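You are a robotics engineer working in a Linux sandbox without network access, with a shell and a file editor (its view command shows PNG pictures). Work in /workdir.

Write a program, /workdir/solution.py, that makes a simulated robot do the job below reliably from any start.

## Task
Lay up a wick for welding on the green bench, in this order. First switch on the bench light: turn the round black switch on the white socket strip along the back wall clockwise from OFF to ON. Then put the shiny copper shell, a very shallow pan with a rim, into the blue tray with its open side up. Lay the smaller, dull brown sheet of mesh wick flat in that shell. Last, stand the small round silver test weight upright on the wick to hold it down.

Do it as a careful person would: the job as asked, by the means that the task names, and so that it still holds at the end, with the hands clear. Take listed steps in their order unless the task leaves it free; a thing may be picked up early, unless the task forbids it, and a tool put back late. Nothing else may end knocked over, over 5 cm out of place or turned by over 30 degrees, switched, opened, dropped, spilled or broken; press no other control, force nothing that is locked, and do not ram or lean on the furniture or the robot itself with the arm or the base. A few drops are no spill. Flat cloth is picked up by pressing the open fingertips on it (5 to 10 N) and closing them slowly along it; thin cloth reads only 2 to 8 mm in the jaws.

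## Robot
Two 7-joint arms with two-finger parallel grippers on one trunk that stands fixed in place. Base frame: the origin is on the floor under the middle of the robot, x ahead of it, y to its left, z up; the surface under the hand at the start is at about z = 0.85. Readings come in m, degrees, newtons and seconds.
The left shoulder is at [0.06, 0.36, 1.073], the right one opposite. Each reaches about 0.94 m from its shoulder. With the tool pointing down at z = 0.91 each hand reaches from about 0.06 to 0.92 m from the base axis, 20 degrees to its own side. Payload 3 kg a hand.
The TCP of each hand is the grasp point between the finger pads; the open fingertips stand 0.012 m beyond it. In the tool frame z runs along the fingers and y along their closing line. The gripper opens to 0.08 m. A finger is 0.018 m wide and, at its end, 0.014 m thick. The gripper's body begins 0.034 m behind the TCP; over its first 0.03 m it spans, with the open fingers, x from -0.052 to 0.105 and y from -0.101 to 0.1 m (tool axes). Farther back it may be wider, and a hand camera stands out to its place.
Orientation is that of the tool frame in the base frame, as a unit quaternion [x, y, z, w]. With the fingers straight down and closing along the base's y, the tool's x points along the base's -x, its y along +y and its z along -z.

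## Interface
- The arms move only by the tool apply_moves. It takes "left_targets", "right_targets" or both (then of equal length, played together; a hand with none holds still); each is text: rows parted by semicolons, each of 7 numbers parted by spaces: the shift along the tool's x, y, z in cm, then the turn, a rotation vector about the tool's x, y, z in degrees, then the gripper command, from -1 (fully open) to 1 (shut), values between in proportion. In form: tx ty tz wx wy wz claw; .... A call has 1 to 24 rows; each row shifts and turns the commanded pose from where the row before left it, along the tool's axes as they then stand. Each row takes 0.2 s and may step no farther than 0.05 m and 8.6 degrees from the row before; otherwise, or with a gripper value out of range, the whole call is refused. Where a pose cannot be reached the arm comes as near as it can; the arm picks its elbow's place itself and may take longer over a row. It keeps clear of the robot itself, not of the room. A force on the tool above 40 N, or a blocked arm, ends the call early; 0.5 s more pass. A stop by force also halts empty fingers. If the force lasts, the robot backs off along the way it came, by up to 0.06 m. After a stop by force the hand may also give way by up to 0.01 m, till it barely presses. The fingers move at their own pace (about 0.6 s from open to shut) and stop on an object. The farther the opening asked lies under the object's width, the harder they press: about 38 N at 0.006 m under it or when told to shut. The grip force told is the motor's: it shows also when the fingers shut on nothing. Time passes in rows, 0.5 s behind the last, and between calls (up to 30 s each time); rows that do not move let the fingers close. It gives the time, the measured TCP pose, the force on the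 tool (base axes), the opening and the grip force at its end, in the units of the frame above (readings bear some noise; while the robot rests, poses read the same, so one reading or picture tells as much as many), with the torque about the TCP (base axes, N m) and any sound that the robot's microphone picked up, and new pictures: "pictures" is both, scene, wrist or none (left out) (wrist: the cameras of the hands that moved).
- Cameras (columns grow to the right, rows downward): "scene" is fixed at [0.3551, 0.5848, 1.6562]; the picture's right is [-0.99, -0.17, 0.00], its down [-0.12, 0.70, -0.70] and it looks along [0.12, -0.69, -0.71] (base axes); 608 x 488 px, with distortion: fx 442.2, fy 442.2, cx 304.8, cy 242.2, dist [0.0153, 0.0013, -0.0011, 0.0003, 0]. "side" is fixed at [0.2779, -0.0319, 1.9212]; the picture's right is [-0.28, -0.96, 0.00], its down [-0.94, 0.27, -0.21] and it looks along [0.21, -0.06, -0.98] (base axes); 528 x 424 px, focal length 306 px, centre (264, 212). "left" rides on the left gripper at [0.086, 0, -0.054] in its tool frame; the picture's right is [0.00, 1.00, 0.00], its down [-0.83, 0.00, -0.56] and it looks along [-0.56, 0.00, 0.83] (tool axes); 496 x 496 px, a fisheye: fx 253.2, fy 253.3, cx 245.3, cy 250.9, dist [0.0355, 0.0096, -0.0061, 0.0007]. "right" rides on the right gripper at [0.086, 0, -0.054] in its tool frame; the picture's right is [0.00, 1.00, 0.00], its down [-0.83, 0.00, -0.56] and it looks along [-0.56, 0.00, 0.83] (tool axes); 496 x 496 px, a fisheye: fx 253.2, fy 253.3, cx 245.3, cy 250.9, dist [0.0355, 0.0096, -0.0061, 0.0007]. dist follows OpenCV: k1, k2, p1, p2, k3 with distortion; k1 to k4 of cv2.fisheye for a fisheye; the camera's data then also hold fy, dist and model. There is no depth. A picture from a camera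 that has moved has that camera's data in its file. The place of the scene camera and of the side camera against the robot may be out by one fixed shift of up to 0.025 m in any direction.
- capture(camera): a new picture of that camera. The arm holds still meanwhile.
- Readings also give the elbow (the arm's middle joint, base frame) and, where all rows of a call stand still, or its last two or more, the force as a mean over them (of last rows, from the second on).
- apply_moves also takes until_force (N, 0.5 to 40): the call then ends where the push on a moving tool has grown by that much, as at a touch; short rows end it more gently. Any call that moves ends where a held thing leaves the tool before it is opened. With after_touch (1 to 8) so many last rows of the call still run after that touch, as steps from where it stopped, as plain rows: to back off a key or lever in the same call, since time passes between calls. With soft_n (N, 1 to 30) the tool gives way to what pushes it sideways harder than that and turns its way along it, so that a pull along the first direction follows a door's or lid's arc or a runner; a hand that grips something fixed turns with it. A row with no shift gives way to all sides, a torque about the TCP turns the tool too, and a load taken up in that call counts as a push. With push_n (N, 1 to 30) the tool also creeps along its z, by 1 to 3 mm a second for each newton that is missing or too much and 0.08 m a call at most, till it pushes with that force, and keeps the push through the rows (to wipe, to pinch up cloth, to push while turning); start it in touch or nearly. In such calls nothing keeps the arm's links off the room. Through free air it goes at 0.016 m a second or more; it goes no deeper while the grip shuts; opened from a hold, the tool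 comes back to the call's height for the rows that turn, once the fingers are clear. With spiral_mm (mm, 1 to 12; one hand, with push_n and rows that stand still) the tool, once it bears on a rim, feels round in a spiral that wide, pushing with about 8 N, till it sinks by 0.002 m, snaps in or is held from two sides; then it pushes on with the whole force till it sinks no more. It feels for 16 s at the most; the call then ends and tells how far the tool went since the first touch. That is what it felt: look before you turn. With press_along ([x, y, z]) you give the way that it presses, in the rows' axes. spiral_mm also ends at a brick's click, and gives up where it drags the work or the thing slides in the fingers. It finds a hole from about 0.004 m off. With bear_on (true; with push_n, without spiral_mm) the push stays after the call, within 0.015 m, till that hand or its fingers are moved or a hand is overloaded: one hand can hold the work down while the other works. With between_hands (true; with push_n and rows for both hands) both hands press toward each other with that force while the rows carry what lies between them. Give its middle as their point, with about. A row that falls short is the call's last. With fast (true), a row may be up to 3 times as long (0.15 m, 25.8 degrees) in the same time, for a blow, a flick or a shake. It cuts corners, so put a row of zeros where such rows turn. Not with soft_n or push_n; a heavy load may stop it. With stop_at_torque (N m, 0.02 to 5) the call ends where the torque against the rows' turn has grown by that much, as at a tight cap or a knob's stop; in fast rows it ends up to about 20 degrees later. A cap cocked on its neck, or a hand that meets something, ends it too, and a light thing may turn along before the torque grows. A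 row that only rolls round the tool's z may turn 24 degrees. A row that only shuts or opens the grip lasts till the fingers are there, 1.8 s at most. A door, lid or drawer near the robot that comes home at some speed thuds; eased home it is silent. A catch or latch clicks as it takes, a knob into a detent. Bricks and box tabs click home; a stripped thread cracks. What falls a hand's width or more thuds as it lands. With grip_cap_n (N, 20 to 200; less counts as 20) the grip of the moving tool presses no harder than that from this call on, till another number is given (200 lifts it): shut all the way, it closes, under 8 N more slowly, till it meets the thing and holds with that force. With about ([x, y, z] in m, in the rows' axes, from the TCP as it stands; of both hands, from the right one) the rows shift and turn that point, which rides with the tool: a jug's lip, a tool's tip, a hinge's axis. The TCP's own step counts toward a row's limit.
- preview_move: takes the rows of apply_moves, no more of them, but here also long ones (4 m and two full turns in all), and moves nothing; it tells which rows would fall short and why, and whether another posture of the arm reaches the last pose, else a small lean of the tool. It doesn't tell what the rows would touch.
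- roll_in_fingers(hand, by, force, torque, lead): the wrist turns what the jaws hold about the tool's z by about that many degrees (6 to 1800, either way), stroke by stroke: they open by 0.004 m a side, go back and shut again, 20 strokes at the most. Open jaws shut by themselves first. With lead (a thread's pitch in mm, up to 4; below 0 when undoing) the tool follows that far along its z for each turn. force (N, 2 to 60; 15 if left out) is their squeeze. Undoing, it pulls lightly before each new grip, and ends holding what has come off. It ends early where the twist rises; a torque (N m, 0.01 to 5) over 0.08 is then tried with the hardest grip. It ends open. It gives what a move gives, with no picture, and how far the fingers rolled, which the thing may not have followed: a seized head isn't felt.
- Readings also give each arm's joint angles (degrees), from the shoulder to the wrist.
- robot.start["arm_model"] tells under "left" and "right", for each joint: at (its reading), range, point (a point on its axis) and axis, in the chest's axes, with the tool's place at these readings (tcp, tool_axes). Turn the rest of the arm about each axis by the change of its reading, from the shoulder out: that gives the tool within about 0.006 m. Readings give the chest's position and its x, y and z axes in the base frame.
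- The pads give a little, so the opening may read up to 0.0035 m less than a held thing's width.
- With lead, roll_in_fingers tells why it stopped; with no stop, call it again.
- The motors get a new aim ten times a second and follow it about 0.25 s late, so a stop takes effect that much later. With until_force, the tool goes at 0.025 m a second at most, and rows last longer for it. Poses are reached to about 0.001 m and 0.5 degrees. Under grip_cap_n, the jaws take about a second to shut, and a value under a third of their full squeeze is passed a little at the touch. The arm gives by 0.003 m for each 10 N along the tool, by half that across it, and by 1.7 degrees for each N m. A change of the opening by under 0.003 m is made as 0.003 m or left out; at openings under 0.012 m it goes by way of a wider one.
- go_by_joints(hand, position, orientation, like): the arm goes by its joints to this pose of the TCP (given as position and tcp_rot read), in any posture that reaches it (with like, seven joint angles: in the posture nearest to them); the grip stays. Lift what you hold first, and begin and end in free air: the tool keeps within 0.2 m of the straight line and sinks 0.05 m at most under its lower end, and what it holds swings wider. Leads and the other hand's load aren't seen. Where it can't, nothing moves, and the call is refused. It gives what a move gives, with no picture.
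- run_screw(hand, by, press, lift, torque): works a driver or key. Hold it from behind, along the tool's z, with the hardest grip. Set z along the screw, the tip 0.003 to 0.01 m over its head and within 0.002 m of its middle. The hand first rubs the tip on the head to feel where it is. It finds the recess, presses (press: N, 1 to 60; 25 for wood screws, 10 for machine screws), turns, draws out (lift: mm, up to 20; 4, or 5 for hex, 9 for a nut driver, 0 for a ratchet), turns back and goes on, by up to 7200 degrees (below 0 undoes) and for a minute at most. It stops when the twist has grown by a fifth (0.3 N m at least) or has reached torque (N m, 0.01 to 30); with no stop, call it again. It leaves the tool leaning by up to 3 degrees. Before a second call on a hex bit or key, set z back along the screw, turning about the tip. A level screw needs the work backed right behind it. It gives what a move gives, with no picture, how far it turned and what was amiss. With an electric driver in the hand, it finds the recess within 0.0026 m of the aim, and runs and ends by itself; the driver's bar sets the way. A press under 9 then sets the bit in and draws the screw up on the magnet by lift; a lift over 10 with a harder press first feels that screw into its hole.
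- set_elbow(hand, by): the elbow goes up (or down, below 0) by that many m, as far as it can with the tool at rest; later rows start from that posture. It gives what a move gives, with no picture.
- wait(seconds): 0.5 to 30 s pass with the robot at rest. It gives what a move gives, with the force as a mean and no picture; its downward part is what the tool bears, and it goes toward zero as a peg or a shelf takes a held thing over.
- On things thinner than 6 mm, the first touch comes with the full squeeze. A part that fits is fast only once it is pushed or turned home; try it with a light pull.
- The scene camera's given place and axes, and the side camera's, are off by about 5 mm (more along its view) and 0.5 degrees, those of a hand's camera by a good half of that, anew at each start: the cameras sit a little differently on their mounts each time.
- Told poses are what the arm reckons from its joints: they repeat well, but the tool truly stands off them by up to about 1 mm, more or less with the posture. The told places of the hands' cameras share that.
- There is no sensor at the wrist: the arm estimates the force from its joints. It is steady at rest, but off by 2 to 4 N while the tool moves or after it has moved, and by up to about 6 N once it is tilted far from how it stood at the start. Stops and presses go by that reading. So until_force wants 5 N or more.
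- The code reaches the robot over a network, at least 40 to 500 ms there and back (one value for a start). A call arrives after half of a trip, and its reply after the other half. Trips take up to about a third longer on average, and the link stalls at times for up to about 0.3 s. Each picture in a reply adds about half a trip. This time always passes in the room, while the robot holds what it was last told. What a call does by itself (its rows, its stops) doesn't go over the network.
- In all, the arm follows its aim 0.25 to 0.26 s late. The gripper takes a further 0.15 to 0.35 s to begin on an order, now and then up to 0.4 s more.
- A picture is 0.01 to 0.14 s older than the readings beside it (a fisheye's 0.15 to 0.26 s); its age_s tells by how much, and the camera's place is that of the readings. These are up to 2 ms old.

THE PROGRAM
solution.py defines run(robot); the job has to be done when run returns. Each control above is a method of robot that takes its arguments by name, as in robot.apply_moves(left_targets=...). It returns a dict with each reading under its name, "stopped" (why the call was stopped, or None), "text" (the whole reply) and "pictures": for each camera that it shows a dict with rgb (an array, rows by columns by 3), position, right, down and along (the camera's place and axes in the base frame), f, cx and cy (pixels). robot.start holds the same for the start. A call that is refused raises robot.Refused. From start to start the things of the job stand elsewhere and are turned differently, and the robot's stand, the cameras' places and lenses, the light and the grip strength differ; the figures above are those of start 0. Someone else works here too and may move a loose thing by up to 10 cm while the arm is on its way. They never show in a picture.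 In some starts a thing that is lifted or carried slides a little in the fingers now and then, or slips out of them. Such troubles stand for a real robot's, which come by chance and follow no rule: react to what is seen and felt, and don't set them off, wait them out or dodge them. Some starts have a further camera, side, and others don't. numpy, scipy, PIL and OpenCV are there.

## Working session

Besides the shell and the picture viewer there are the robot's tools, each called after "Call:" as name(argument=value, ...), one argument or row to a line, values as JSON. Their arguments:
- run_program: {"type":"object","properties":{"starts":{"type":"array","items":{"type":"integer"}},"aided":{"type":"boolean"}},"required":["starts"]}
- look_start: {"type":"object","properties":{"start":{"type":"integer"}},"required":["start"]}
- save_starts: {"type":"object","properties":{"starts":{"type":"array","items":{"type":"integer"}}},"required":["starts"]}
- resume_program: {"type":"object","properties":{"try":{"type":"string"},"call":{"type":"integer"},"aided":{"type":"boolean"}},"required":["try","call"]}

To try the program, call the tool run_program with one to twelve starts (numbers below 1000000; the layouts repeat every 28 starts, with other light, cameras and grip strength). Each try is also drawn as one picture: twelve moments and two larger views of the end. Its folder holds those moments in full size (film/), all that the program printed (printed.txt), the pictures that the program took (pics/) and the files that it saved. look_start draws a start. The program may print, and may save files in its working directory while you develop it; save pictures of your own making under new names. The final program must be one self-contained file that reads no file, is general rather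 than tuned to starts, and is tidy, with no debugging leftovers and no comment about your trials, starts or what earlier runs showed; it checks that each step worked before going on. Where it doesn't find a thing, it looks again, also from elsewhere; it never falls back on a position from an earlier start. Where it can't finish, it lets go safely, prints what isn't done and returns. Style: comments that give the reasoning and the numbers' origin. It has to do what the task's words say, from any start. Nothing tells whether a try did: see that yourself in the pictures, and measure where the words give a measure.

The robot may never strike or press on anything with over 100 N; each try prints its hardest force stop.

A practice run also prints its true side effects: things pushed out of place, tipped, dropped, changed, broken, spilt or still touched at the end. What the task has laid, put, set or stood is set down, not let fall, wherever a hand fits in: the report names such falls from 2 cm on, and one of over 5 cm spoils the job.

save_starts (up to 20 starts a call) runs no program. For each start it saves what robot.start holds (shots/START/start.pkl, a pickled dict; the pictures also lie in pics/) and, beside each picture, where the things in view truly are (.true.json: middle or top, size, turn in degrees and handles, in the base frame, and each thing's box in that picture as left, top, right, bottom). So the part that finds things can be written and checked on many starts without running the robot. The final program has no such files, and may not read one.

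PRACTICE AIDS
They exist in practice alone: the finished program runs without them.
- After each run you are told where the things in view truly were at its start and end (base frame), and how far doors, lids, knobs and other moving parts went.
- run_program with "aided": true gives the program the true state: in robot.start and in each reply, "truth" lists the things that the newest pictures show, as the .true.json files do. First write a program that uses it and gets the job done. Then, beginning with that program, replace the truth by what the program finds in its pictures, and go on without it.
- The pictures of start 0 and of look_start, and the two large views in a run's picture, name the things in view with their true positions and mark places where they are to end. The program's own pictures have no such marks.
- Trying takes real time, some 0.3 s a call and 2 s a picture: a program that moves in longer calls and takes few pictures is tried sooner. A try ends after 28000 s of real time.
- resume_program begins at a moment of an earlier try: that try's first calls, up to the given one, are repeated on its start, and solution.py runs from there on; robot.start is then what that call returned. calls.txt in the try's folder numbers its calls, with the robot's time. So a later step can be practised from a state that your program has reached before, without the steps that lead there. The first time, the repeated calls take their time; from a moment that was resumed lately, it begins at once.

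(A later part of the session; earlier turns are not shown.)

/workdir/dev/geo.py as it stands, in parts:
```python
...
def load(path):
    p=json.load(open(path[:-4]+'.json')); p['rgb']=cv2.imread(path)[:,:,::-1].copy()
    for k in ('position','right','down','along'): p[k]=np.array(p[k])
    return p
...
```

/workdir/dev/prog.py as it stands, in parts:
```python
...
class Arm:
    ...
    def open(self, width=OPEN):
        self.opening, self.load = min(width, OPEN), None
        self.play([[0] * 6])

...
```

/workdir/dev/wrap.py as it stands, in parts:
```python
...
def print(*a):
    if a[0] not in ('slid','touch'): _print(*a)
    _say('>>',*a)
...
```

Call:
run_program(
  starts=[9800,9801,9802,9803,9804,9805,9806,9807,9808,9809,9810,9811],
)

```text
start 9800: the program ran to its end; ended at 182 s after 104 calls; force stops 0; side effects: none; picture: runs/053_start9800/film.png
truly, at the start (base frame, m): wick bench light switch middle [0.929, -0.02, 1.05], turned to 0.0 degrees (shut 0.0, open 90.0); clean shell middle [0.401, -0.214, 0.852], turned 152.0 degrees; wick tray top [0.47, 0.019, 0.854], turned -115.0 degrees; mesh wick middle [0.272, 0.112, 0.851], turned 158.0 degrees; test weight middle [0.303, 0.026, 0.872], turned -126.0 degrees; spot welder lever middle [0.673, -0.501, 1.172], turned to -0.0 degrees (shut 0.0, open 75.0); spot welder ram middle [0.635, -0.45, 1.049], slid to -0.0 (shut 0.0, open 0.04); spot welder power switch middle [0.548, -0.22, 0.91], turned to 0.0 degrees (shut 0.0, open 90.0); mesh roll middle [0.76, 0.12, 1.6], turned -91.0 degrees; mesh roll middle [0.76, 0.016, 1.6], turned -90.0 degrees
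truly, at the end (base frame, m): wick bench light switch middle [0.929, -0.02, 1.05], turned to 90.0 degrees (shut 0.0, open 90.0); clean shell middle [0.47, 0.019, 0.856], turned 155.0 degrees; wick tray top [0.47, 0.019, 0.854], turned -115.0 degrees; mesh wick middle [0.469, 0.017, 0.858], turned 155.0 degrees; test weight middle [0.469, 0.019, 0.881], turned -121.0 degrees; wick tray middle [0.47, 0.019, 0.864], turned -115.0 degrees; spot welder power switch middle [0.548, -0.22, 0.91], turned to 0.0 degrees (shut 0.0, open 90.0); spot welder lever middle [0.673, -0.501, 1.172], turned to -0.0 degrees (shut 0.0, open 75.0); spot welder ram middle [0.635, -0.45, 1.049], slid to -0.0 (shut 0.0, open 0.04); hand brush middle [0.29, -0.811, 0.889], turned 90.0 degrees; powder spoon middle [0.39, -0.73, 0.857], turned -10.0 degrees
truly, parts that move: wick bench light switch turns from 0 (shut) to 90 (open) degrees: 0 at the start, 0 to 90 on the way, 90 at the end; spot welder lever turns from 0 (shut) to 75 (open) degrees: -0 at the start, -0 to -0 on the way, -0 at the end; spot welder ram slides from 0 (shut) to 40 (open) mm: -0 at the start, -0 to -0 on the way, -0 at the end; spot welder power switch turns from 0 (shut) to 90 (open) degrees: 0 at the start, 0 to 0 on the way, 0 at the end; wick bench shells drawer slides from 0 (shut) to 384 (open) mm: 0 at the start, 0 to 0 on the way, 0 at the end
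With the shell: the shell isn't where it was seen
Done: the light switched on, the shell in the tray, the wick in the shell, the weight upright on the wick

start 9801: the program ran to its end; ended at 303 s after 179 calls; force stops 0; side effects: none; picture: runs/053_start9801/film.png
truly, at the start (base frame, m): wick bench light switch middle [0.929, -0.02, 1.05], turned to 0.0 degrees (shut 0.0, open 90.0); clean shell middle [0.302, -0.047, 0.852], turned -10.0 degrees; wick tray top [0.457, -0.005, 0.854], turned 95.0 degrees; mesh wick middle [0.315, -0.151, 0.851], turned -41.0 degrees; test weight middle [0.257, 0.145, 0.872], turned -120.0 degrees; spot welder power switch middle [0.548, -0.22, 0.91], turned to 0.0 degrees (shut 0.0, open 90.0); spot welder ram middle [0.635, -0.45, 1.049], slid to -0.0 (shut 0.0, open 0.04); spot welder lever middle [0.674, -0.501, 1.172], turned to -0.0 degrees (shut 0.0, open 75.0); wick tray middle [0.457, -0.005, 0.864], turned 95.0 degrees; mesh roll middle [0.759, 0.12, 1.6], turned -91.0 degrees
truly, at the end (base frame, m): wick bench light switch middle [0.929, -0.02, 1.05], turned to 90.0 degrees (shut 0.0, open 90.0); clean shell middle [0.468, 0.035, 0.856], turned 5.0 degrees; wick tray top [0.457, -0.005, 0.854], turned 95.0 degrees; mesh wick middle [0.467, 0.037, 0.858], turned 5.0 degrees; test weight middle [0.468, 0.035, 0.881], turned -115.0 degrees; wick tray middle [0.457, -0.005, 0.864], turned 95.0 degrees; spot welder power switch middle [0.548, -0.22, 0.91], turned to 0.0 degrees (shut 0.0, open 90.0); contact thermometer middle [0.375, 0.764, 0.862], turned 70.0 degrees
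truly, parts that move: wick bench light switch turns from 0 (shut) to 90 (open) degrees: 0 at the start, 0 to 90 on the way, 90 at the end; spot welder power switch turns from 0 (shut) to 90 (open) degrees: 0 at the start, 0 to 0 on the way, 0 at the end; spot welder ram slides from 0 (shut) to 40 (open) mm: -0 at the start, -0 to -0 on the way, -0 at the end; spot welder lever turns from 0 (shut) to 75 (open) degrees: -0 at the start, -0 to -0 on the way, -0 at the end; wick bench shells drawer slides from 0 (shut) to 384 (open) mm: 0 at the start, 0 to 0 on the way, 0 at the end; wick bench powder drawer slides from 0 (shut) to 384 (open) mm: 0 at the start, 0 to 0 on the way, 0 at the end
With the wick: the wick slipped out of the fingers
Done: the light switched on, the shell in the tray, the wick in the shell, the weight upright on the wick

start 9802: the program ran to its end; ended at 215 s after 123 calls; force stops 0; side effects: none; picture: runs/053_start9802/film.png
truly, at the start (base frame, m): wick bench light switch middle [0.929, 0.03, 1.05], turned to 0.0 degrees (shut 0.0, open 90.0); clean shell middle [0.4, -0.141, 0.852], turned -108.0 degrees; wick tray top [0.496, 0.205, 0.854], turned 44.0 degrees; mesh wick middle [0.436, -0.006, 0.851], turned -177.0 degrees; test weight middle [0.291, 0.099, 0.872], turned 86.0 degrees; spot welder power switch middle [0.548, -0.17, 0.91], turned to 0.0 degrees (shut 0.0, open 90.0); spot welder ram middle [0.635, -0.4, 1.049], slid to -0.0 (shut 0.0, open 0.04); spot welder lever middle [0.673, -0.451, 1.172], turned to -0.0 degrees (shut 0.0, open 75.0); wick tray middle [0.496, 0.205, 0.864], turned 44.0 degrees
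truly, at the end (base frame, m): wick bench light switch middle [0.929, 0.03, 1.05], turned to 90.0 degrees (shut 0.0, open 90.0); clean shell middle [0.497, 0.206, 0.856], turned -46.0 degrees; wick tray top [0.496, 0.205, 0.854], turned 43.0 degrees; mesh wick middle [0.497, 0.206, 0.858], turned 134.0 degrees; test weight middle [0.498, 0.207, 0.881], turned 71.0 degrees; wick tray middle [0.496, 0.205, 0.864], turned 43.0 degrees; spot welder power switch middle [0.548, -0.17, 0.91], turned to 0.0 degrees (shut 0.0, open 90.0); contact thermometer middle [0.375, 0.814, 0.862], turned 70.0 degrees
truly, parts that move: wick bench light switch turns from 0 (shut) to 90 (open) degrees: 0 at the start, 0 to 90 on the way, 90 at the end; spot welder power switch turns from 0 (shut) to 90 (open) degrees: 0 at the start, 0 to 0 on the way, 0 at the end; spot welder ram slides from 0 (shut) to 40 (open) mm: -0 at the start, -0 to -0 on the way, -0 at the end; spot welder lever turns from 0 (shut) to 75 (open) degrees: -0 at the start, -0 to -0 on the way, -0 at the end
With the weight: the weight slipped out of the fingers
Done: the light switched on, the shell in the tray, the wick in the shell, the weight upright on the wick

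start 9803: the program ran to its end; ended at 239 s after 114 calls; force stops 0; side effects: none; picture: runs/053_start9803/film.png
truly, at the start (base frame, m): wick bench light switch middle [0.929, 0.03, 1.05], turned to 0.0 degrees (shut 0.0, open 90.0); clean shell middle [0.272, -0.128, 0.852], turned -73.0 degrees; wick tray top [0.505, 0.053, 0.854], turned -169.0 degrees; mesh wick middle [0.398, 0.278, 0.851], turned -86.0 degrees; test weight middle [0.266, 0.095, 0.872], turned -140.0 degrees; spot welder ram middle [0.635, -0.4, 1.049], slid to -0.0 (shut 0.0, open 0.04); spot welder power switch middle [0.548, -0.17, 0.91], turned to 0.0 degrees (shut 0.0, open 90.0); spot welder lever middle [0.674, -0.451, 1.172], turned to -0.0 degrees (shut 0.0, open 75.0); wick tray middle [0.505, 0.053, 0.864], turned -169.0 degrees; powder can middle [0.765, -0.269, 1.574], turned -92.0 degrees
truly, at the end (base frame, m): wick bench light switch middle [0.929, 0.03, 1.05], turned to 90.0 degrees (shut 0.0, open 90.0); clean shell middle [0.484, 0.061, 0.856], turned -79.0 degrees; wick tray top [0.505, 0.053, 0.854], turned -169.0 degrees; mesh wick middle [0.485, 0.062, 0.858], turned -79.0 degrees; test weight middle [0.486, 0.061, 0.881], turned -144.0 degrees; wick tray middle [0.505, 0.053, 0.864], turned -169.0 degrees; spot welder power switch middle [0.548, -0.17, 0.91], turned to 0.0 degrees (shut 0.0, open 90.0); contact thermometer middle [0.375, 0.814, 0.862], turned 70.0 degrees
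truly, parts that move: wick bench light switch turns from 0 (shut) to 90 (open) degrees: 0 at the start, 0 to 90 on the way, 90 at the end; spot welder ram slides from 0 (shut) to 40 (open) mm: -0 at the start, -0 to -0 on the way, -0 at the end; spot welder power switch turns from 0 (shut) to 90 (open) degrees: 0 at the start, 0 to 0 on the way, 0 at the end; spot welder lever turns from 0 (shut) to 75 (open) degrees: -0 at the start, -0 to -0 on the way, -0 at the end; wick bench shells drawer slides from 0 (shut) to 384 (open) mm: 0 at the start, 0 to 0 on the way, 0 at the end; wick bench powder drawer slides from 0 (shut) to 384 (open) mm: 0 at the start, 0 to 0 on the way, 0 at the end
Done: the light switched on, the shell in the tray, the wick in the shell, the weight upright on the wick

start 9804: the program ran to its end; ended at 286 s after 134 calls; force stops 0; side effects: none; picture: runs/053_start9804/film.png
truly, at the start (base frame, m): wick bench light switch middle [0.929, 0.03, 1.05], turned to 0.0 degrees (shut 0.0, open 90.0); clean shell middle [0.427, -0.253, 0.852], turned 73.0 degrees; wick tray top [0.501, 0.073, 0.854], turned -65.0 degrees; mesh wick middle [0.28, 0.131, 0.851], turned -72.0 degrees; test weight middle [0.473, 0.249, 0.872], turned 20.0 degrees; spot welder ram middle [0.635, -0.4, 1.049], slid to -0.0 (shut 0.0, open 0.04); spot welder lever middle [0.674, -0.451, 1.172], turned to -0.0 degrees (shut 0.0, open 75.0); spot welder power switch middle [0.548, -0.17, 0.91], turned to 0.0 degrees (shut 0.0, open 90.0); wick tray middle [0.501, 0.073, 0.864], turned -65.0 degrees
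truly, at the end (base frame, m): wick bench light switch middle [0.929, 0.03, 1.05], turned to 90.0 degrees (shut 0.0, open 90.0); clean shell middle [0.5, 0.073, 0.856], turned 25.0 degrees; wick tray top [0.501, 0.073, 0.854], turned -65.0 degrees; mesh wick middle [0.499, 0.074, 0.858], turned -155.0 degrees; test weight middle [0.5, 0.071, 0.881], turned 14.0 degrees; wick tray middle [0.501, 0.073, 0.864], turned -65.0 degrees; spot welder power switch middle [0.548, -0.17, 0.91], turned to 0.0 degrees (shut 0.0, open 90.0); hand brush middle [0.29, -0.761, 0.889], turned 90.0 degrees; spot welder lever middle [0.674, -0.451, 1.172], turned to -0.0 degrees (shut 0.0, open 75.0); spot welder ram middle [0.635, -0.4, 1.049], slid to -0.0 (shut 0.0, open 0.04); powder spoon middle [0.39, -0.68, 0.857], turned -10.0 degrees; powder cup middle [0.43, -0.77, 0.888], turned 90.0 degrees
truly, parts that move: wick bench light switch turns from 0 (shut) to 90 (open) degrees: 0 at the start, 0 to 90 on the way, 90 at the end; spot welder ram slides from 0 (shut) to 40 (open) mm: -0 at the start, -0 to -0 on the way, -0 at the end; spot welder lever turns from 0 (shut) to 75 (open) degrees: -0 at the start, -0 to -0 on the way, -0 at the end; spot welder power switch turns from 0 (shut) to 90 (open) degrees: 0 at the start, 0 to 0 on the way, 0 at the end
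With the shell: the shell isn't where it was seen
With the wick: the jaws didn't close on the wick
Done: the light switched on, the shell in the tray, the wick in the shell, the weight upright on the wick

start 9805: the program ran to its end; ended at 224 s after 126 calls; force stops 0; side effects: none; picture: runs/053_start9805/film.png
truly, at the start (base frame, m): wick bench light switch middle [0.929, -0.02, 1.05], turned to 0.0 degrees (shut 0.0, open 90.0); clean shell middle [0.316, -0.227, 0.852], turned -1.0 degrees; wick tray top [0.502, 0.122, 0.854], turned -108.0 degrees; mesh wick middle [0.351, 0.144, 0.851], turned -178.0 degrees; test weight middle [0.324, 0.22, 0.872], turned -94.0 degrees; spot welder lever middle [0.674, -0.501, 1.172], turned to -0.0 degrees (shut 0.0, open 75.0); spot welder ram middle [0.635, -0.45, 1.049], slid to -0.0 (shut 0.0, open 0.04); powder can middle [0.765, -0.319, 1.574], turned -92.0 degrees; powder can middle [0.764, -0.435, 1.574], turned -87.0 degrees; spot welder power switch middle [0.548, -0.22, 0.91], turned to 0.0 degrees (shut 0.0, open 90.0); wick tray middle [0.502, 0.122, 0.864], turned -108.0 degrees; powder can middle [0.765, -0.548, 1.574], turned -87.0 degrees
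truly, at the end (base frame, m): wick bench light switch middle [0.929, -0.02, 1.05], turned to 90.0 degrees (shut 0.0, open 90.0); clean shell middle [0.504, 0.122, 0.856], turned -18.0 degrees; wick tray top [0.502, 0.122, 0.854], turned -108.0 degrees; mesh wick middle [0.503, 0.122, 0.858], turned 162.0 degrees; test weight middle [0.504, 0.123, 0.881], turned -98.0 degrees; wick tray middle [0.502, 0.122, 0.864], turned -108.0 degrees; contact thermometer middle [0.375, 0.764, 0.862], turned 70.0 degrees; spot welder power switch middle [0.548, -0.22, 0.91], turned to 0.0 degrees (shut 0.0, open 90.0)
truly, parts that move: wick bench light switch turns from 0 (shut) to 90 (open) degrees: 0 at the start, 0 to 90 on the way, 90 at the end; spot welder lever turns from 0 (shut) to 75 (open) degrees: -0 at the start, -0 to -0 on the way, -0 at the end; spot welder ram slides from 0 (shut) to 40 (open) mm: -0 at the start, -0 to -0 on the way, -0 at the end; spot welder power switch turns from 0 (shut) to 90 (open) degrees: 0 at the start, 0 to 0 on the way, 0 at the end; wick bench shells drawer slides from 0 (shut) to 384 (open) mm: 0 at the start, 0 to 0 on the way, 0 at the end; wick bench powder drawer slides from 0 (shut) to 384 (open) mm: 0 at the start, 0 to 0 on the way, 0 at the end
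Done: the light switched on, the shell in the tray, the wick in the shell, the weight upright on the wick

start 9806: the program ran to its end; ended at 297 s after 178 calls; force stops 0; side effects: none; picture: runs/053_start9806/film.png
truly, at the start (base frame, m): wick bench light switch middle [0.929, -0.07, 1.05], turned to 0.0 degrees (shut 0.0, open 90.0); clean shell middle [0.413, -0.42, 0.852], turned -160.0 degrees; wick tray top [0.509, 0.025, 0.854], turned 2.0 degrees; mesh wick middle [0.424, -0.189, 0.851], turned -129.0 degrees; test weight middle [0.339, 0.199, 0.872], turned -168.0 degrees; spot welder lever middle [0.673, -0.551, 1.172], turned to -0.0 degrees (shut 0.0, open 75.0); spot welder ram middle [0.635, -0.5, 1.049], slid to -0.0 (shut 0.0, open 0.04); spot welder power switch middle [0.548, -0.27, 0.91], turned to 0.0 degrees (shut 0.0, open 90.0); powder can middle [0.764, -0.249, 1.574], turned -88.0 degrees; mesh roll middle [0.76, 0.07, 1.6], turned -91.0 degrees; wick tray middle [0.509, 0.025, 0.864], turned 2.0 degrees
truly, at the end (base frame, m): clean shell middle [0.509, 0.024, 0.856], turned -88.0 degrees; wick tray top [0.508, 0.025, 0.854], turned 2.0 degrees; mesh wick middle [0.509, 0.023, 0.858], turned -87.0 degrees; test weight middle [0.51, 0.024, 0.881], turned -170.0 degrees; wick tray middle [0.508, 0.025, 0.864], turned 2.0 degrees; contact thermometer middle [0.375, 0.714, 0.862], turned 70.0 degrees; spot welder power switch middle [0.548, -0.27, 0.91], turned to 0.0 degrees (shut 0.0, open 90.0)
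truly, parts that move: wick bench light switch turns from 0 (shut) to 90 (open) degrees: 0 at the start, 0 to 90 on the way, 90 at the end; spot welder lever turns from 0 (shut) to 75 (open) degrees: -0 at the start, -0 to -0 on the way, -0 at the end; spot welder ram slides from 0 (shut) to 40 (open) mm: -0 at the start, -0 to -0 on the way, -0 at the end; spot welder power switch turns from 0 (shut) to 90 (open) degrees: 0 at the start, 0 to 0 on the way, 0 at the end; wick bench shells drawer slides from 0 (shut) to 384 (open) mm: 0 at the start, 0 to 0 on the way, 0 at the end; wick bench powder drawer slides from 0 (shut) to 384 (open) mm: 0 at the start, 0 to 0 on the way, 0 at the end
With the shell: the shell slipped out of the fingers
With the shell: the shell slipped out of the fingers
With the wick: the wick slipped out of the fingers
With the weight: the weight isn't where it was seen
Done: the light switched on, the shell in the tray, the wick in the shell, the weight upright on the wick

start 9807: the program ran to its end; ended at 212 s after 123 calls; force stops 0; side effects: none; picture: runs/053_start9807/film.png
truly, at the start (base frame, m): wick bench light switch middle [0.979, -0.07, 1.05], turned to 0.0 degrees (shut 0.0, open 90.0); clean shell middle [0.337, -0.393, 0.852], turned -81.0 degrees; wick tray top [0.544, 0.139, 0.854], turned -148.0 degrees; mesh wick middle [0.432, -0.089, 0.851], turned 0.0 degrees; test weight middle [0.507, -0.038, 0.872], turned -17.0 degrees; spot welder ram middle [0.685, -0.5, 1.049], slid to -0.0 (shut 0.0, open 0.04); spot welder power switch middle [0.598, -0.27, 0.91], turned to 0.0 degrees (shut 0.0, open 90.0); spot welder lever middle [0.723, -0.551, 1.172], turned to -0.0 degrees (shut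 0.0, open 75.0); wick tray middle [0.544, 0.139, 0.864], turned -148.0 degrees
truly, at the end (base frame, m): wick bench light switch middle [0.979, -0.07, 1.05], turned to 90.0 degrees (shut 0.0, open 90.0); clean shell middle [0.551, 0.129, 0.856], turned -57.0 degrees; wick tray top [0.544, 0.139, 0.854], turned -148.0 degrees; mesh wick middle [0.549, 0.13, 0.858], turned -58.0 degrees; test weight middle [0.55, 0.129, 0.881], turned -15.0 degrees; wick tray middle [0.544, 0.139, 0.864], turned -148.0 degrees; spot welder ram middle [0.685, -0.5, 1.049], slid to -0.0 (shut 0.0, open 0.04); spot welder power switch middle [0.598, -0.27, 0.91], turned to 0.0 degrees (shut 0.0, open 90.0); spot welder lever middle [0.723, -0.551, 1.172], turned to -0.0 degrees (shut 0.0, open 75.0); hand brush middle [0.34, -0.861, 0.889], turned 90.0 degrees
truly, parts that move: wick bench light switch turns from 0 (shut) to 90 (open) degrees: 0 at the start, 0 to 90 on the way, 90 at the end; spot welder ram slides from 0 (shut) to 40 (open) mm: -0 at the start, -0 to -0 on the way, -0 at the end; spot welder power switch turns from 0 (shut) to 90 (open) degrees: 0 at the start, 0 to 0 on the way, 0 at the end; spot welder lever turns from 0 (shut) to 75 (open) degrees: -0 at the start, -0 to -0 on the way, -0 at the end; wick bench shells drawer slides from 0 (shut) to 384 (open) mm: 0 at the start, 0 to 0 on the way, 0 at the end; wick bench powder drawer slides from 0 (shut) to 384 (open) mm: 0 at the start, 0 to 0 on the way, 0 at the end
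With the shell: the fingertips didn't reach the ground beside the shell
With the wick: the wick isn't where it was seen
Done: the light switched on, the shell in the tray, the wick in the shell, the weight upright on the wick

start 9808: the program ran to its end; ended at 280 s after 126 calls; force stops 1, the hardest at 40 N; side effects: none; picture: runs/053_start9808/film.png
truly, at the start (base frame, m): wick bench light switch middle [0.929, -0.02, 1.05], turned to 0.0 degrees (shut 0.0, open 90.0); clean shell middle [0.394, -0.194, 0.852], turned -79.0 degrees; wick tray top [0.475, -0.008, 0.854], turned -103.0 degrees; mesh wick middle [0.317, 0.062, 0.851], turned 161.0 degrees; test weight middle [0.263, -0.019, 0.872], turned -31.0 degrees; spot welder power switch middle [0.548, -0.22, 0.91], turned to 0.0 degrees (shut 0.0, open 90.0); spot welder ram middle [0.635, -0.45, 1.049], slid to -0.0 (shut 0.0, open 0.04); spot welder lever middle [0.674, -0.501, 1.172], turned to -0.0 degrees (shut 0.0, open 75.0); wick tray middle [0.475, -0.008, 0.864], turned -103.0 degrees
truly, at the end (base frame, m): wick bench light switch middle [0.929, -0.02, 1.05], turned to 90.0 degrees (shut 0.0, open 90.0); clean shell middle [0.468, 0.014, 0.856], turned -13.0 degrees; wick tray top [0.475, -0.008, 0.854], turned -103.0 degrees; mesh wick middle [0.467, 0.015, 0.858], turned 167.0 degrees; test weight middle [0.468, 0.014, 0.881], turned -29.0 degrees; wick tray middle [0.475, -0.008, 0.864], turned -103.0 degrees; spot welder power switch middle [0.548, -0.22, 0.91], turned to 0.0 degrees (shut 0.0, open 90.0); spot welder lever middle [0.674, -0.501, 1.172], turned to -0.0 degrees (shut 0.0, open 75.0); spot welder ram middle [0.635, -0.45, 1.049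], slid to -0.0 (shut 0.0, open 0.04); hand brush middle [0.29, -0.811, 0.889], turned 90.0 degrees; powder spoon middle [0.39, -0.73, 0.857], turned -10.0 degrees
truly, parts that move: wick bench light switch turns from 0 (shut) to 90 (open) degrees: 0 at the start, 0 to 90 on the way, 90 at the end; spot welder power switch turns from 0 (shut) to 90 (open) degrees: 0 at the start, 0 to 0 on the way, 0 at the end; spot welder ram slides from 0 (shut) to 40 (open) mm: -0 at the start, -0 to -0 on the way, -0 at the end; spot welder lever turns from 0 (shut) to 75 (open) degrees: -0 at the start, -0 to -0 on the way, -0 at the end; wick bench shells drawer slides from 0 (shut) to 384 (open) mm: 0 at the start, 0 to 0 on the way, 0 at the end; wick bench powder drawer slides from 0 (shut) to 384 (open) mm: 0 at the start, 0 to 0 on the way, 0 at the end
With the wick: the wick slipped out of the fingers
Done: the light switched on, the shell in the tray, the wick in the shell, the weight upright on the wick

start 9809: the program ran to its end; ended at 188 s after 92 calls; force stops 0; side effects: none; picture: runs/053_start9809/film.png
truly, at the start (base frame, m): wick bench light switch middle [0.929, -0.02, 1.05], turned to 0.0 degrees (shut 0.0, open 90.0); clean shell middle [0.402, -0.258, 0.852], turned 33.0 degrees; wick tray top [0.493, 0.143, 0.854], turned -71.0 degrees; mesh wick middle [0.343, -0.062, 0.851], turned -24.0 degrees; test weight middle [0.272, 0.122, 0.872], turned 145.0 degrees; spot welder power switch middle [0.548, -0.22, 0.91], turned to 0.0 degrees (shut 0.0, open 90.0); spot welder ram middle [0.635, -0.45, 1.049], slid to -0.0 (shut 0.0, open 0.04); spot welder lever middle [0.673, -0.501, 1.172], turned to -0.0 degrees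 (shut 0.0, open 75.0); wick tray middle [0.493, 0.143, 0.864], turned -71.0 degrees; powder can middle [0.764, -0.199, 1.574], turned -88.0 degrees
truly, at the end (base frame, m): wick bench light switch middle [0.929, -0.02, 1.05], turned to 90.0 degrees (shut 0.0, open 90.0); clean shell middle [0.494, 0.143, 0.856], turned 19.0 degrees; wick tray top [0.493, 0.143, 0.854], turned -71.0 degrees; mesh wick middle [0.493, 0.142, 0.858], turned 19.0 degrees; test weight middle [0.495, 0.143, 0.881], turned 149.0 degrees; wick tray middle [0.493, 0.143, 0.864], turned -71.0 degrees; contact thermometer middle [0.375, 0.764, 0.862], turned 70.0 degrees
truly, parts that move: wick bench light switch turns from 0 (shut) to 90 (open) degrees: 0 at the start, 0 to 90 on the way, 90 at the end; spot welder power switch turns from 0 (shut) to 90 (open) degrees: 0 at the start, 0 to 0 on the way, 0 at the end; spot welder ram slides from 0 (shut) to 40 (open) mm: -0 at the start, -0 to -0 on the way, -0 at the end; spot welder lever turns from 0 (shut) to 75 (open) degrees: -0 at the start, -0 to -0 on the way, -0 at the end; wick bench shells drawer slides from 0 (shut) to 384 (open) mm: 0 at the start, 0 to 0 on the way, 0 at the end; wick bench powder drawer slides from 0 (shut) to 384 (open) mm: 0 at the start, 0 to 0 on the way, 0 at the end
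Done: the light switched on, the shell in the tray, the wick in the shell, the weight upright on the wick

start 9810: the program ran to its end; ended at 253 s after 134 calls; force stops 0; side effects: none; picture: runs/053_start9810/film.png
truly, at the start (base frame, m): wick bench light switch middle [0.929, 0.03, 1.05], turned to 0.0 degrees (shut 0.0, open 90.0); clean shell middle [0.5, -0.188, 0.852], turned -108.0 degrees; wick tray top [0.504, 0.062, 0.854], turned -95.0 degrees; mesh wick middle [0.349, -0.101, 0.851], turned -47.0 degrees; test weight middle [0.402, 0.266, 0.872], turned 114.0 degrees; spot welder lever middle [0.674, -0.451, 1.172], turned to -0.0 degrees (shut 0.0, open 75.0); spot welder ram middle [0.635, -0.4, 1.049], slid to -0.0 (shut 0.0, open 0.04); spot welder power switch middle [0.548, -0.17, 0.91], turned to 0.0 degrees (shut 0.0, open 90.0); powder can middle [0.764, -0.149, 1.574], turned -88.0 degrees; powder can middle [0.764, -0.385, 1.574], turned -87.0 degrees
truly, at the end (base frame, m): wick bench light switch middle [0.929, 0.03, 1.05], turned to 90.0 degrees (shut 0.0, open 90.0); clean shell middle [0.491, 0.065, 0.856], turned 176.0 degrees; wick tray top [0.504, 0.062, 0.854], turned -95.0 degrees; mesh wick middle [0.49, 0.064, 0.858], turned -5.0 degrees; test weight middle [0.492, 0.064, 0.881], turned 109.0 degrees; wick tray middle [0.504, 0.062, 0.864], turned -95.0 degrees; spot welder power switch middle [0.548, -0.17, 0.91], turned to 0.0 degrees (shut 0.0, open 90.0); hand brush middle [0.29, -0.761, 0.889], turned 90.0 degrees; spot welder lever middle [0.674, -0.451, 1.172], turned to -0.0 degrees (shut 0.0, open 75.0); spot welder ram middle [0.635, -0.4, 1.049], slid to -0.0 (shut 0.0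, open 0.04); powder spoon middle [0.39, -0.68, 0.857], turned -10.0 degrees; powder cup middle [0.43, -0.77, 0.888], turned 90.0 degrees
truly, parts that move: wick bench light switch turns from 0 (shut) to 90 (open) degrees: 0 at the start, 0 to 90 on the way, 90 at the end; spot welder lever turns from 0 (shut) to 75 (open) degrees: -0 at the start, -0 to -0 on the way, -0 at the end; spot welder ram slides from 0 (shut) to 40 (open) mm: -0 at the start, -0 to -0 on the way, -0 at the end; spot welder power switch turns from 0 (shut) to 90 (open) degrees: 0 at the start, 0 to 0 on the way, 0 at the end; wick bench shells drawer slides from 0 (shut) to 384 (open) mm: 0 at the start, 0 to 0 on the way, 0 at the end; wick bench powder drawer slides from 0 (shut) to 384 (open) mm: 0 at the start, 0 to 0 on the way, 0 at the end
With the wick: the wick slipped out of the fingers
Done: the light switched on, the shell in the tray, the wick in the shell, the weight upright on the wick

start 9811: the program ran to its end; ended at 257 s after 147 calls; force stops 0; side effects: none; picture: runs/053_start9811/film.png
truly, at the start (base frame, m): wick bench light switch middle [0.929, -0.02, 1.05], turned to 0.0 degrees (shut 0.0, open 90.0); clean shell middle [0.445, -0.198, 0.852], turned -95.0 degrees; wick tray top [0.433, 0.182, 0.854], turned 29.0 degrees; mesh wick middle [0.266, -0.158, 0.851], turned 174.0 degrees; test weight middle [0.357, -0.026, 0.872], turned -123.0 degrees; spot welder ram middle [0.635, -0.45, 1.049], slid to -0.0 (shut 0.0, open 0.04); spot welder lever middle [0.673, -0.501, 1.172], turned to -0.0 degrees (shut 0.0, open 75.0); spot welder power switch middle [0.548, -0.22, 0.91], turned to 0.0 degrees (shut 0.0, open 90.0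); wick tray middle [0.433, 0.182, 0.864], turned 29.0 degrees; powder can middle [0.764, -0.199, 1.574], turned -88.0 degrees
truly, at the end (base frame, m): wick bench light switch middle [0.929, -0.02, 1.05], turned to 90.0 degrees (shut 0.0, open 90.0); clean shell middle [0.433, 0.181, 0.856], turned -61.0 degrees; wick tray top [0.433, 0.182, 0.854], turned 29.0 degrees; mesh wick middle [0.432, 0.181, 0.858], turned 119.0 degrees; test weight middle [0.432, 0.179, 0.881], turned -125.0 degrees; wick tray middle [0.433, 0.182, 0.864], turned 29.0 degrees; spot welder lever middle [0.673, -0.501, 1.172], turned to -0.0 degrees (shut 0.0, open 75.0); spot welder ram middle [0.635, -0.45, 1.049], slid to -0.0 (shut 0.0, open 0.04); hand brush middle [0.29, -0.811, 0.889], turned 90.0 degrees; spot welder power switch middle [0.548, -0.22, 0.91], turned to 0.0 degrees (shut 0.0, open 90.0); powder spoon middle [0.39, -0.73, 0.857], turned -10.0 degrees
truly, parts that move: wick bench light switch turns from 0 (shut) to 90 (open) degrees: 0 at the start, 0 to 90 on the way, 90 at the end; spot welder ram slides from 0 (shut) to 40 (open) mm: -0 at the start, -0 to -0 on the way, -0 at the end; spot welder lever turns from 0 (shut) to 75 (open) degrees: -0 at the start, -0 to -0 on the way, -0 at the end; spot welder power switch turns from 0 (shut) to 90 (open) degrees: 0 at the start, 0 to 0 on the way, 0 at the end; wick bench shells drawer slides from 0 (shut) to 384 (open) mm: 0 at the start, 0 to 0 on the way, 0 at the end
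With the wick: the wick slipped out of the fingers
With the wick: the wick slipped out of the fingers
With the wick: the wick slipped out of the fingers
Done: the light switched on, the shell in the tray, the wick in the shell, the weight upright on the wick
```

View /workdir/runs/053_start9808/film.png

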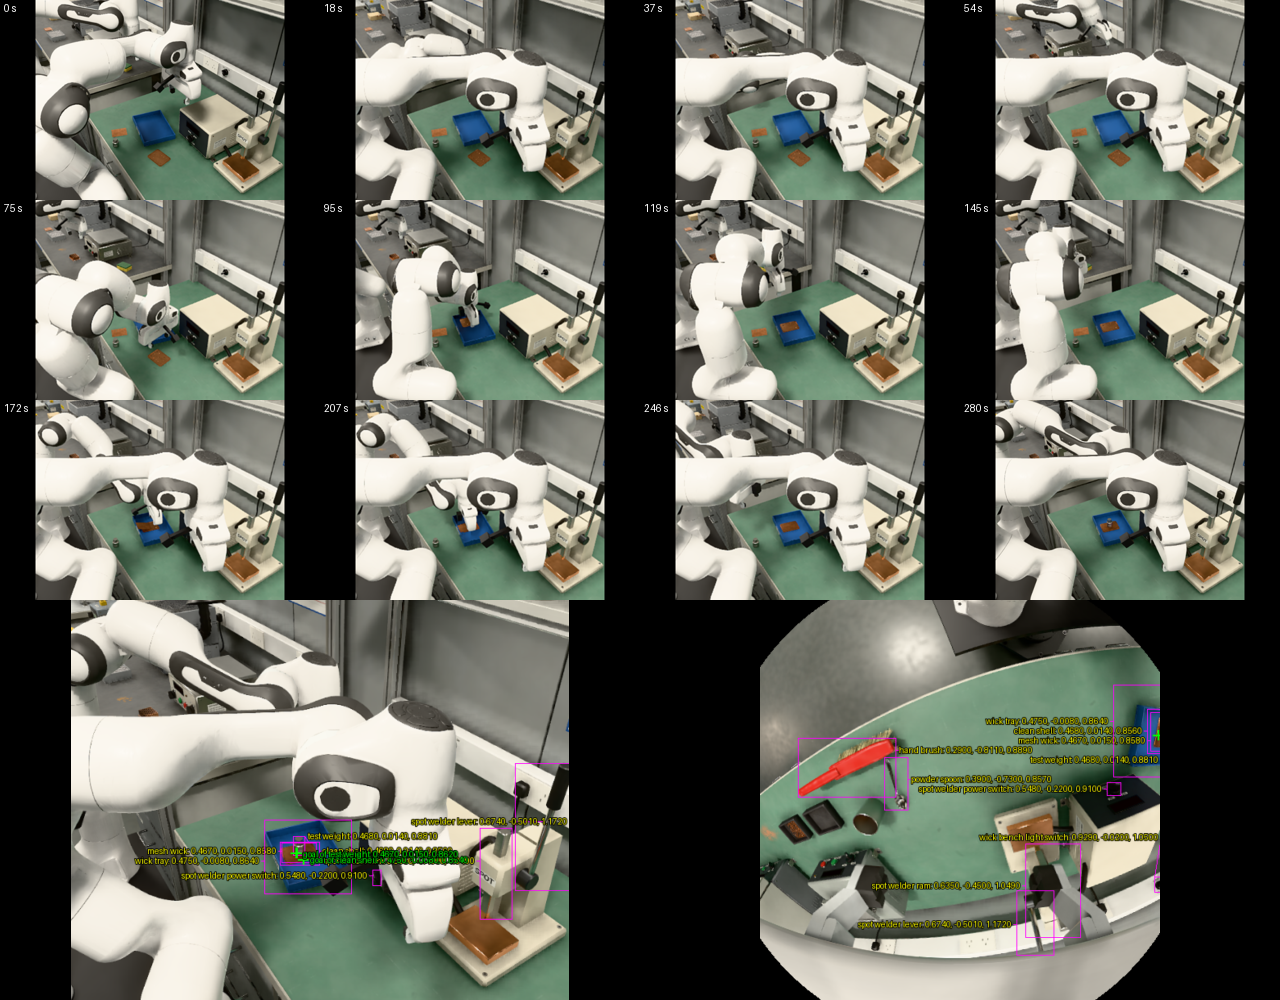

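```bash
cd /workdir; cat dev/stops.py; ls runs/053_start9808; grep -n -i "force\b\|40" runs/053_start9808/calls.txt | head -5; grep -n -B4 -A2 "above\|exceed\|overload" runs/046_start8419/trace.txt | cut -c1-220 | head -30
```

```text
import pickle,sys,glob,numpy as np
for d in sorted(glob.glob(f'/workdir/runs/{sys.argv[1]}*')):
    L=pickle.load(open(d+'/log.pkl','rb'))
    for i,e in enumerate(L):
        s=str(e['stopped'])
        if e['stopped'] and not ('changed by as much' in s or 'left the tool' in s or 'torque' in s):
            h=e['kw'].get('hand') or ('left' if 'left_targets' in e['kw'] else 'right')
            print(d[-13:],i,h[0],{k:v for k,v in e['kw'].items() if 'targets' not in k},np.round(e[h+'_position'],3),np.round(e[h+'_joint angles']).astype(int),s[:90])
calls.txt
film
film.png
pics
printed.txt
solution.py
40:40 87.5 s apply_moves
108:108 240.2 s apply_moves
```

```bash
cd /workdir; for r in 040 041 043 045 046 047; do python dev/stops.py $r 2>&1 | cut -c1-260 | head -8; done
```

```text
040_start7018 99 r {'until_force': 5} [ 0.416 -0.338  0.863] [ 60 -11 -63 163 -24  24  -8] stopped in row 9 (right hand): the force on the tool passed its limit at 40 N (the reading
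045_start8400 116 r {'grip_cap_n': 20} [ 0.443 -0.014  0.866] [ 35  14   7 134  -4  31  86] stopped in row 1 (right hand): the force on the tool passed its limit at 40 N (the reading
045_start8405 163 l {'until_force': 5} [0.559 0.192 0.887] [ 10  13   8 132  -4  35  82] stopped in row 7 (left hand): the force on the tool passed its limit at 40 N (the readings
046_start8419 54 r {'until_force': 5} [ 0.44  -0.321  0.863] [ -4  -2  10 159   1  23  -8] stopped in row 10 (right hand): the force on the tool passed its limit at 40 N (the readin
```

```bash
cd /workdir; grep -n "^  \[\(4[6-9]\|5[0-9]\)\]" runs/046_start8419/trace.txt | cut -c1-200; python - <<'E'
import pickle
L=pickle.load(open('runs/046_start8419/log.pkl','rb')); print(L[54]['stopped']); print(L[54]['kw'])
E
```

```text
69:  [46] 88 apply r [ 0.4402 -0.322   0.863 ] F[ 1 -1  0] w0.0800 q[ -4  -2  10 160   0  23  -8]
70:  [47] 89 apply r [ 0.4403 -0.32    0.8674] F[ 0 -1 -1] w0.0800 q[ -4  -3  10 160   2  24  -9]
71:  [48] 91 apply r [ 0.4401 -0.3212  0.8625] F[-1 -1  1] w0.0800 q[ -4  -2  10 160   1  23  -9] stopped in row 9 (right hand): the force on the tool changed by as much as was asked; the 
72:  [49] 92 apply r [ 0.4401 -0.3212  0.8625] F[-1 -1  1] w0.0800 q[ -4  -2  10 160   1  23  -9]
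73:  [50] 93 apply r [ 0.4409 -0.3217  0.8674] F[-1  0  0] w0.0800 q[ -4  -3  10 159   1  24  -8]
74:  [51] 96 apply r [ 0.4408 -0.3218  0.8624] F[0 1 0] w0.0800 q[ -4  -2  10 160   1  23  -9] stopped in row 11 (right hand): the force on the tool changed by as much as was asked; the
75:  [52] 97 apply r [ 0.4408 -0.3218  0.8624] F[-1  1  0] w0.0800 q[ -4  -2  10 160   1  23  -9]
76:  [53] 98 apply r [ 0.4401 -0.321   0.8673] F[ 0  1 -2] w0.0800 q[ -4  -3  10 160   2  24  -9]
77:  [54] 101 apply r [ 0.44   -0.321   0.8628] F[0 0 0] w0.0800 q[ -4  -2  10 159   1  23  -8] stopped in row 10 (right hand): the force on the tool passed its limit at 40 N (the readin
78:  [55] 102 apply r [ 0.44   -0.321   0.8628] F[0 0 0] w0.0800 q[ -4  -2  10 159   0  23  -8]
79:  [56] 102 apply r [ 0.441  -0.3218  0.8672] F[ 0  0 -2] w0.0800 q[ -4  -3  10 160   2  24  -9]
80:  [57] 105 apply r [ 0.441  -0.3219  0.8624] F[ 0 -1  1] w0.0800 q[ -4  -2  10 160   1  23  -9] stopped in row 9 (right hand): the force on the tool changed by as much as was asked; the 
81:  [58] 106 apply r [ 0.441  -0.3218  0.8625] F[ 0 -1  1] w0.0800 q[ -4  -2  10 160   1  23  -9]
82:  [59] 107 apply r [ 0.4395 -0.3209  0.8673] F[ 0 -1 -2] w0.0800 q[ -4  -3  10 160   1  24  -8]
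stopped in row 10 (right hand): the force on the tool passed its limit at 40 N (the readings are from after the stop); the commanded pose is now the measured one
{'until_force': 5, 'right_targets': '-0.0023 -0.0031 0.0677 0.0077 0.0098 -0.0000 -1.0000; -0.0023 -0.0031 0.0677 0.0077 0.0098 -0.0000 -1.0000; -0.0023 -0.0031 0.0677 0.0077 0.0098 -0.0000 -1.0000; -0.0023 -0.0031 0.0677 0.0077 0.0098 -0.0000 -1.0000; -0.0024 -0.0030 0.0677 0.0077 0.0098 -0.0000 -1.0000; -0.0024 -0.0030 0.0677 0.0077 0.0098 -0.0000 -1.0000; -0.0024 -0.0030 0.0677 0.0077 0.0098 -0.0000 -1.0000; -0.0024 -0.0030 0.0677 0.0077 0.0098 -0.0000 -1.0000; -0.0024 -0.0030 0.0677 0.0077 0.0098 -0.0000 -1.0000; -0.0024 -0.0030 0.0677 0.0077 0.0098 -0.0000 -1.0000; -0.0024 -0.0030 0.0677 0.0077 0.0098 -0.0000 -1.0000; -0.0024 -0.0030 0.0677 0.0077 0.0098 -0.0000 -1.0000; -0.0024 -0.0030 0.0677 0.0077 0.0098 -0.0000 -1.0000'}
```

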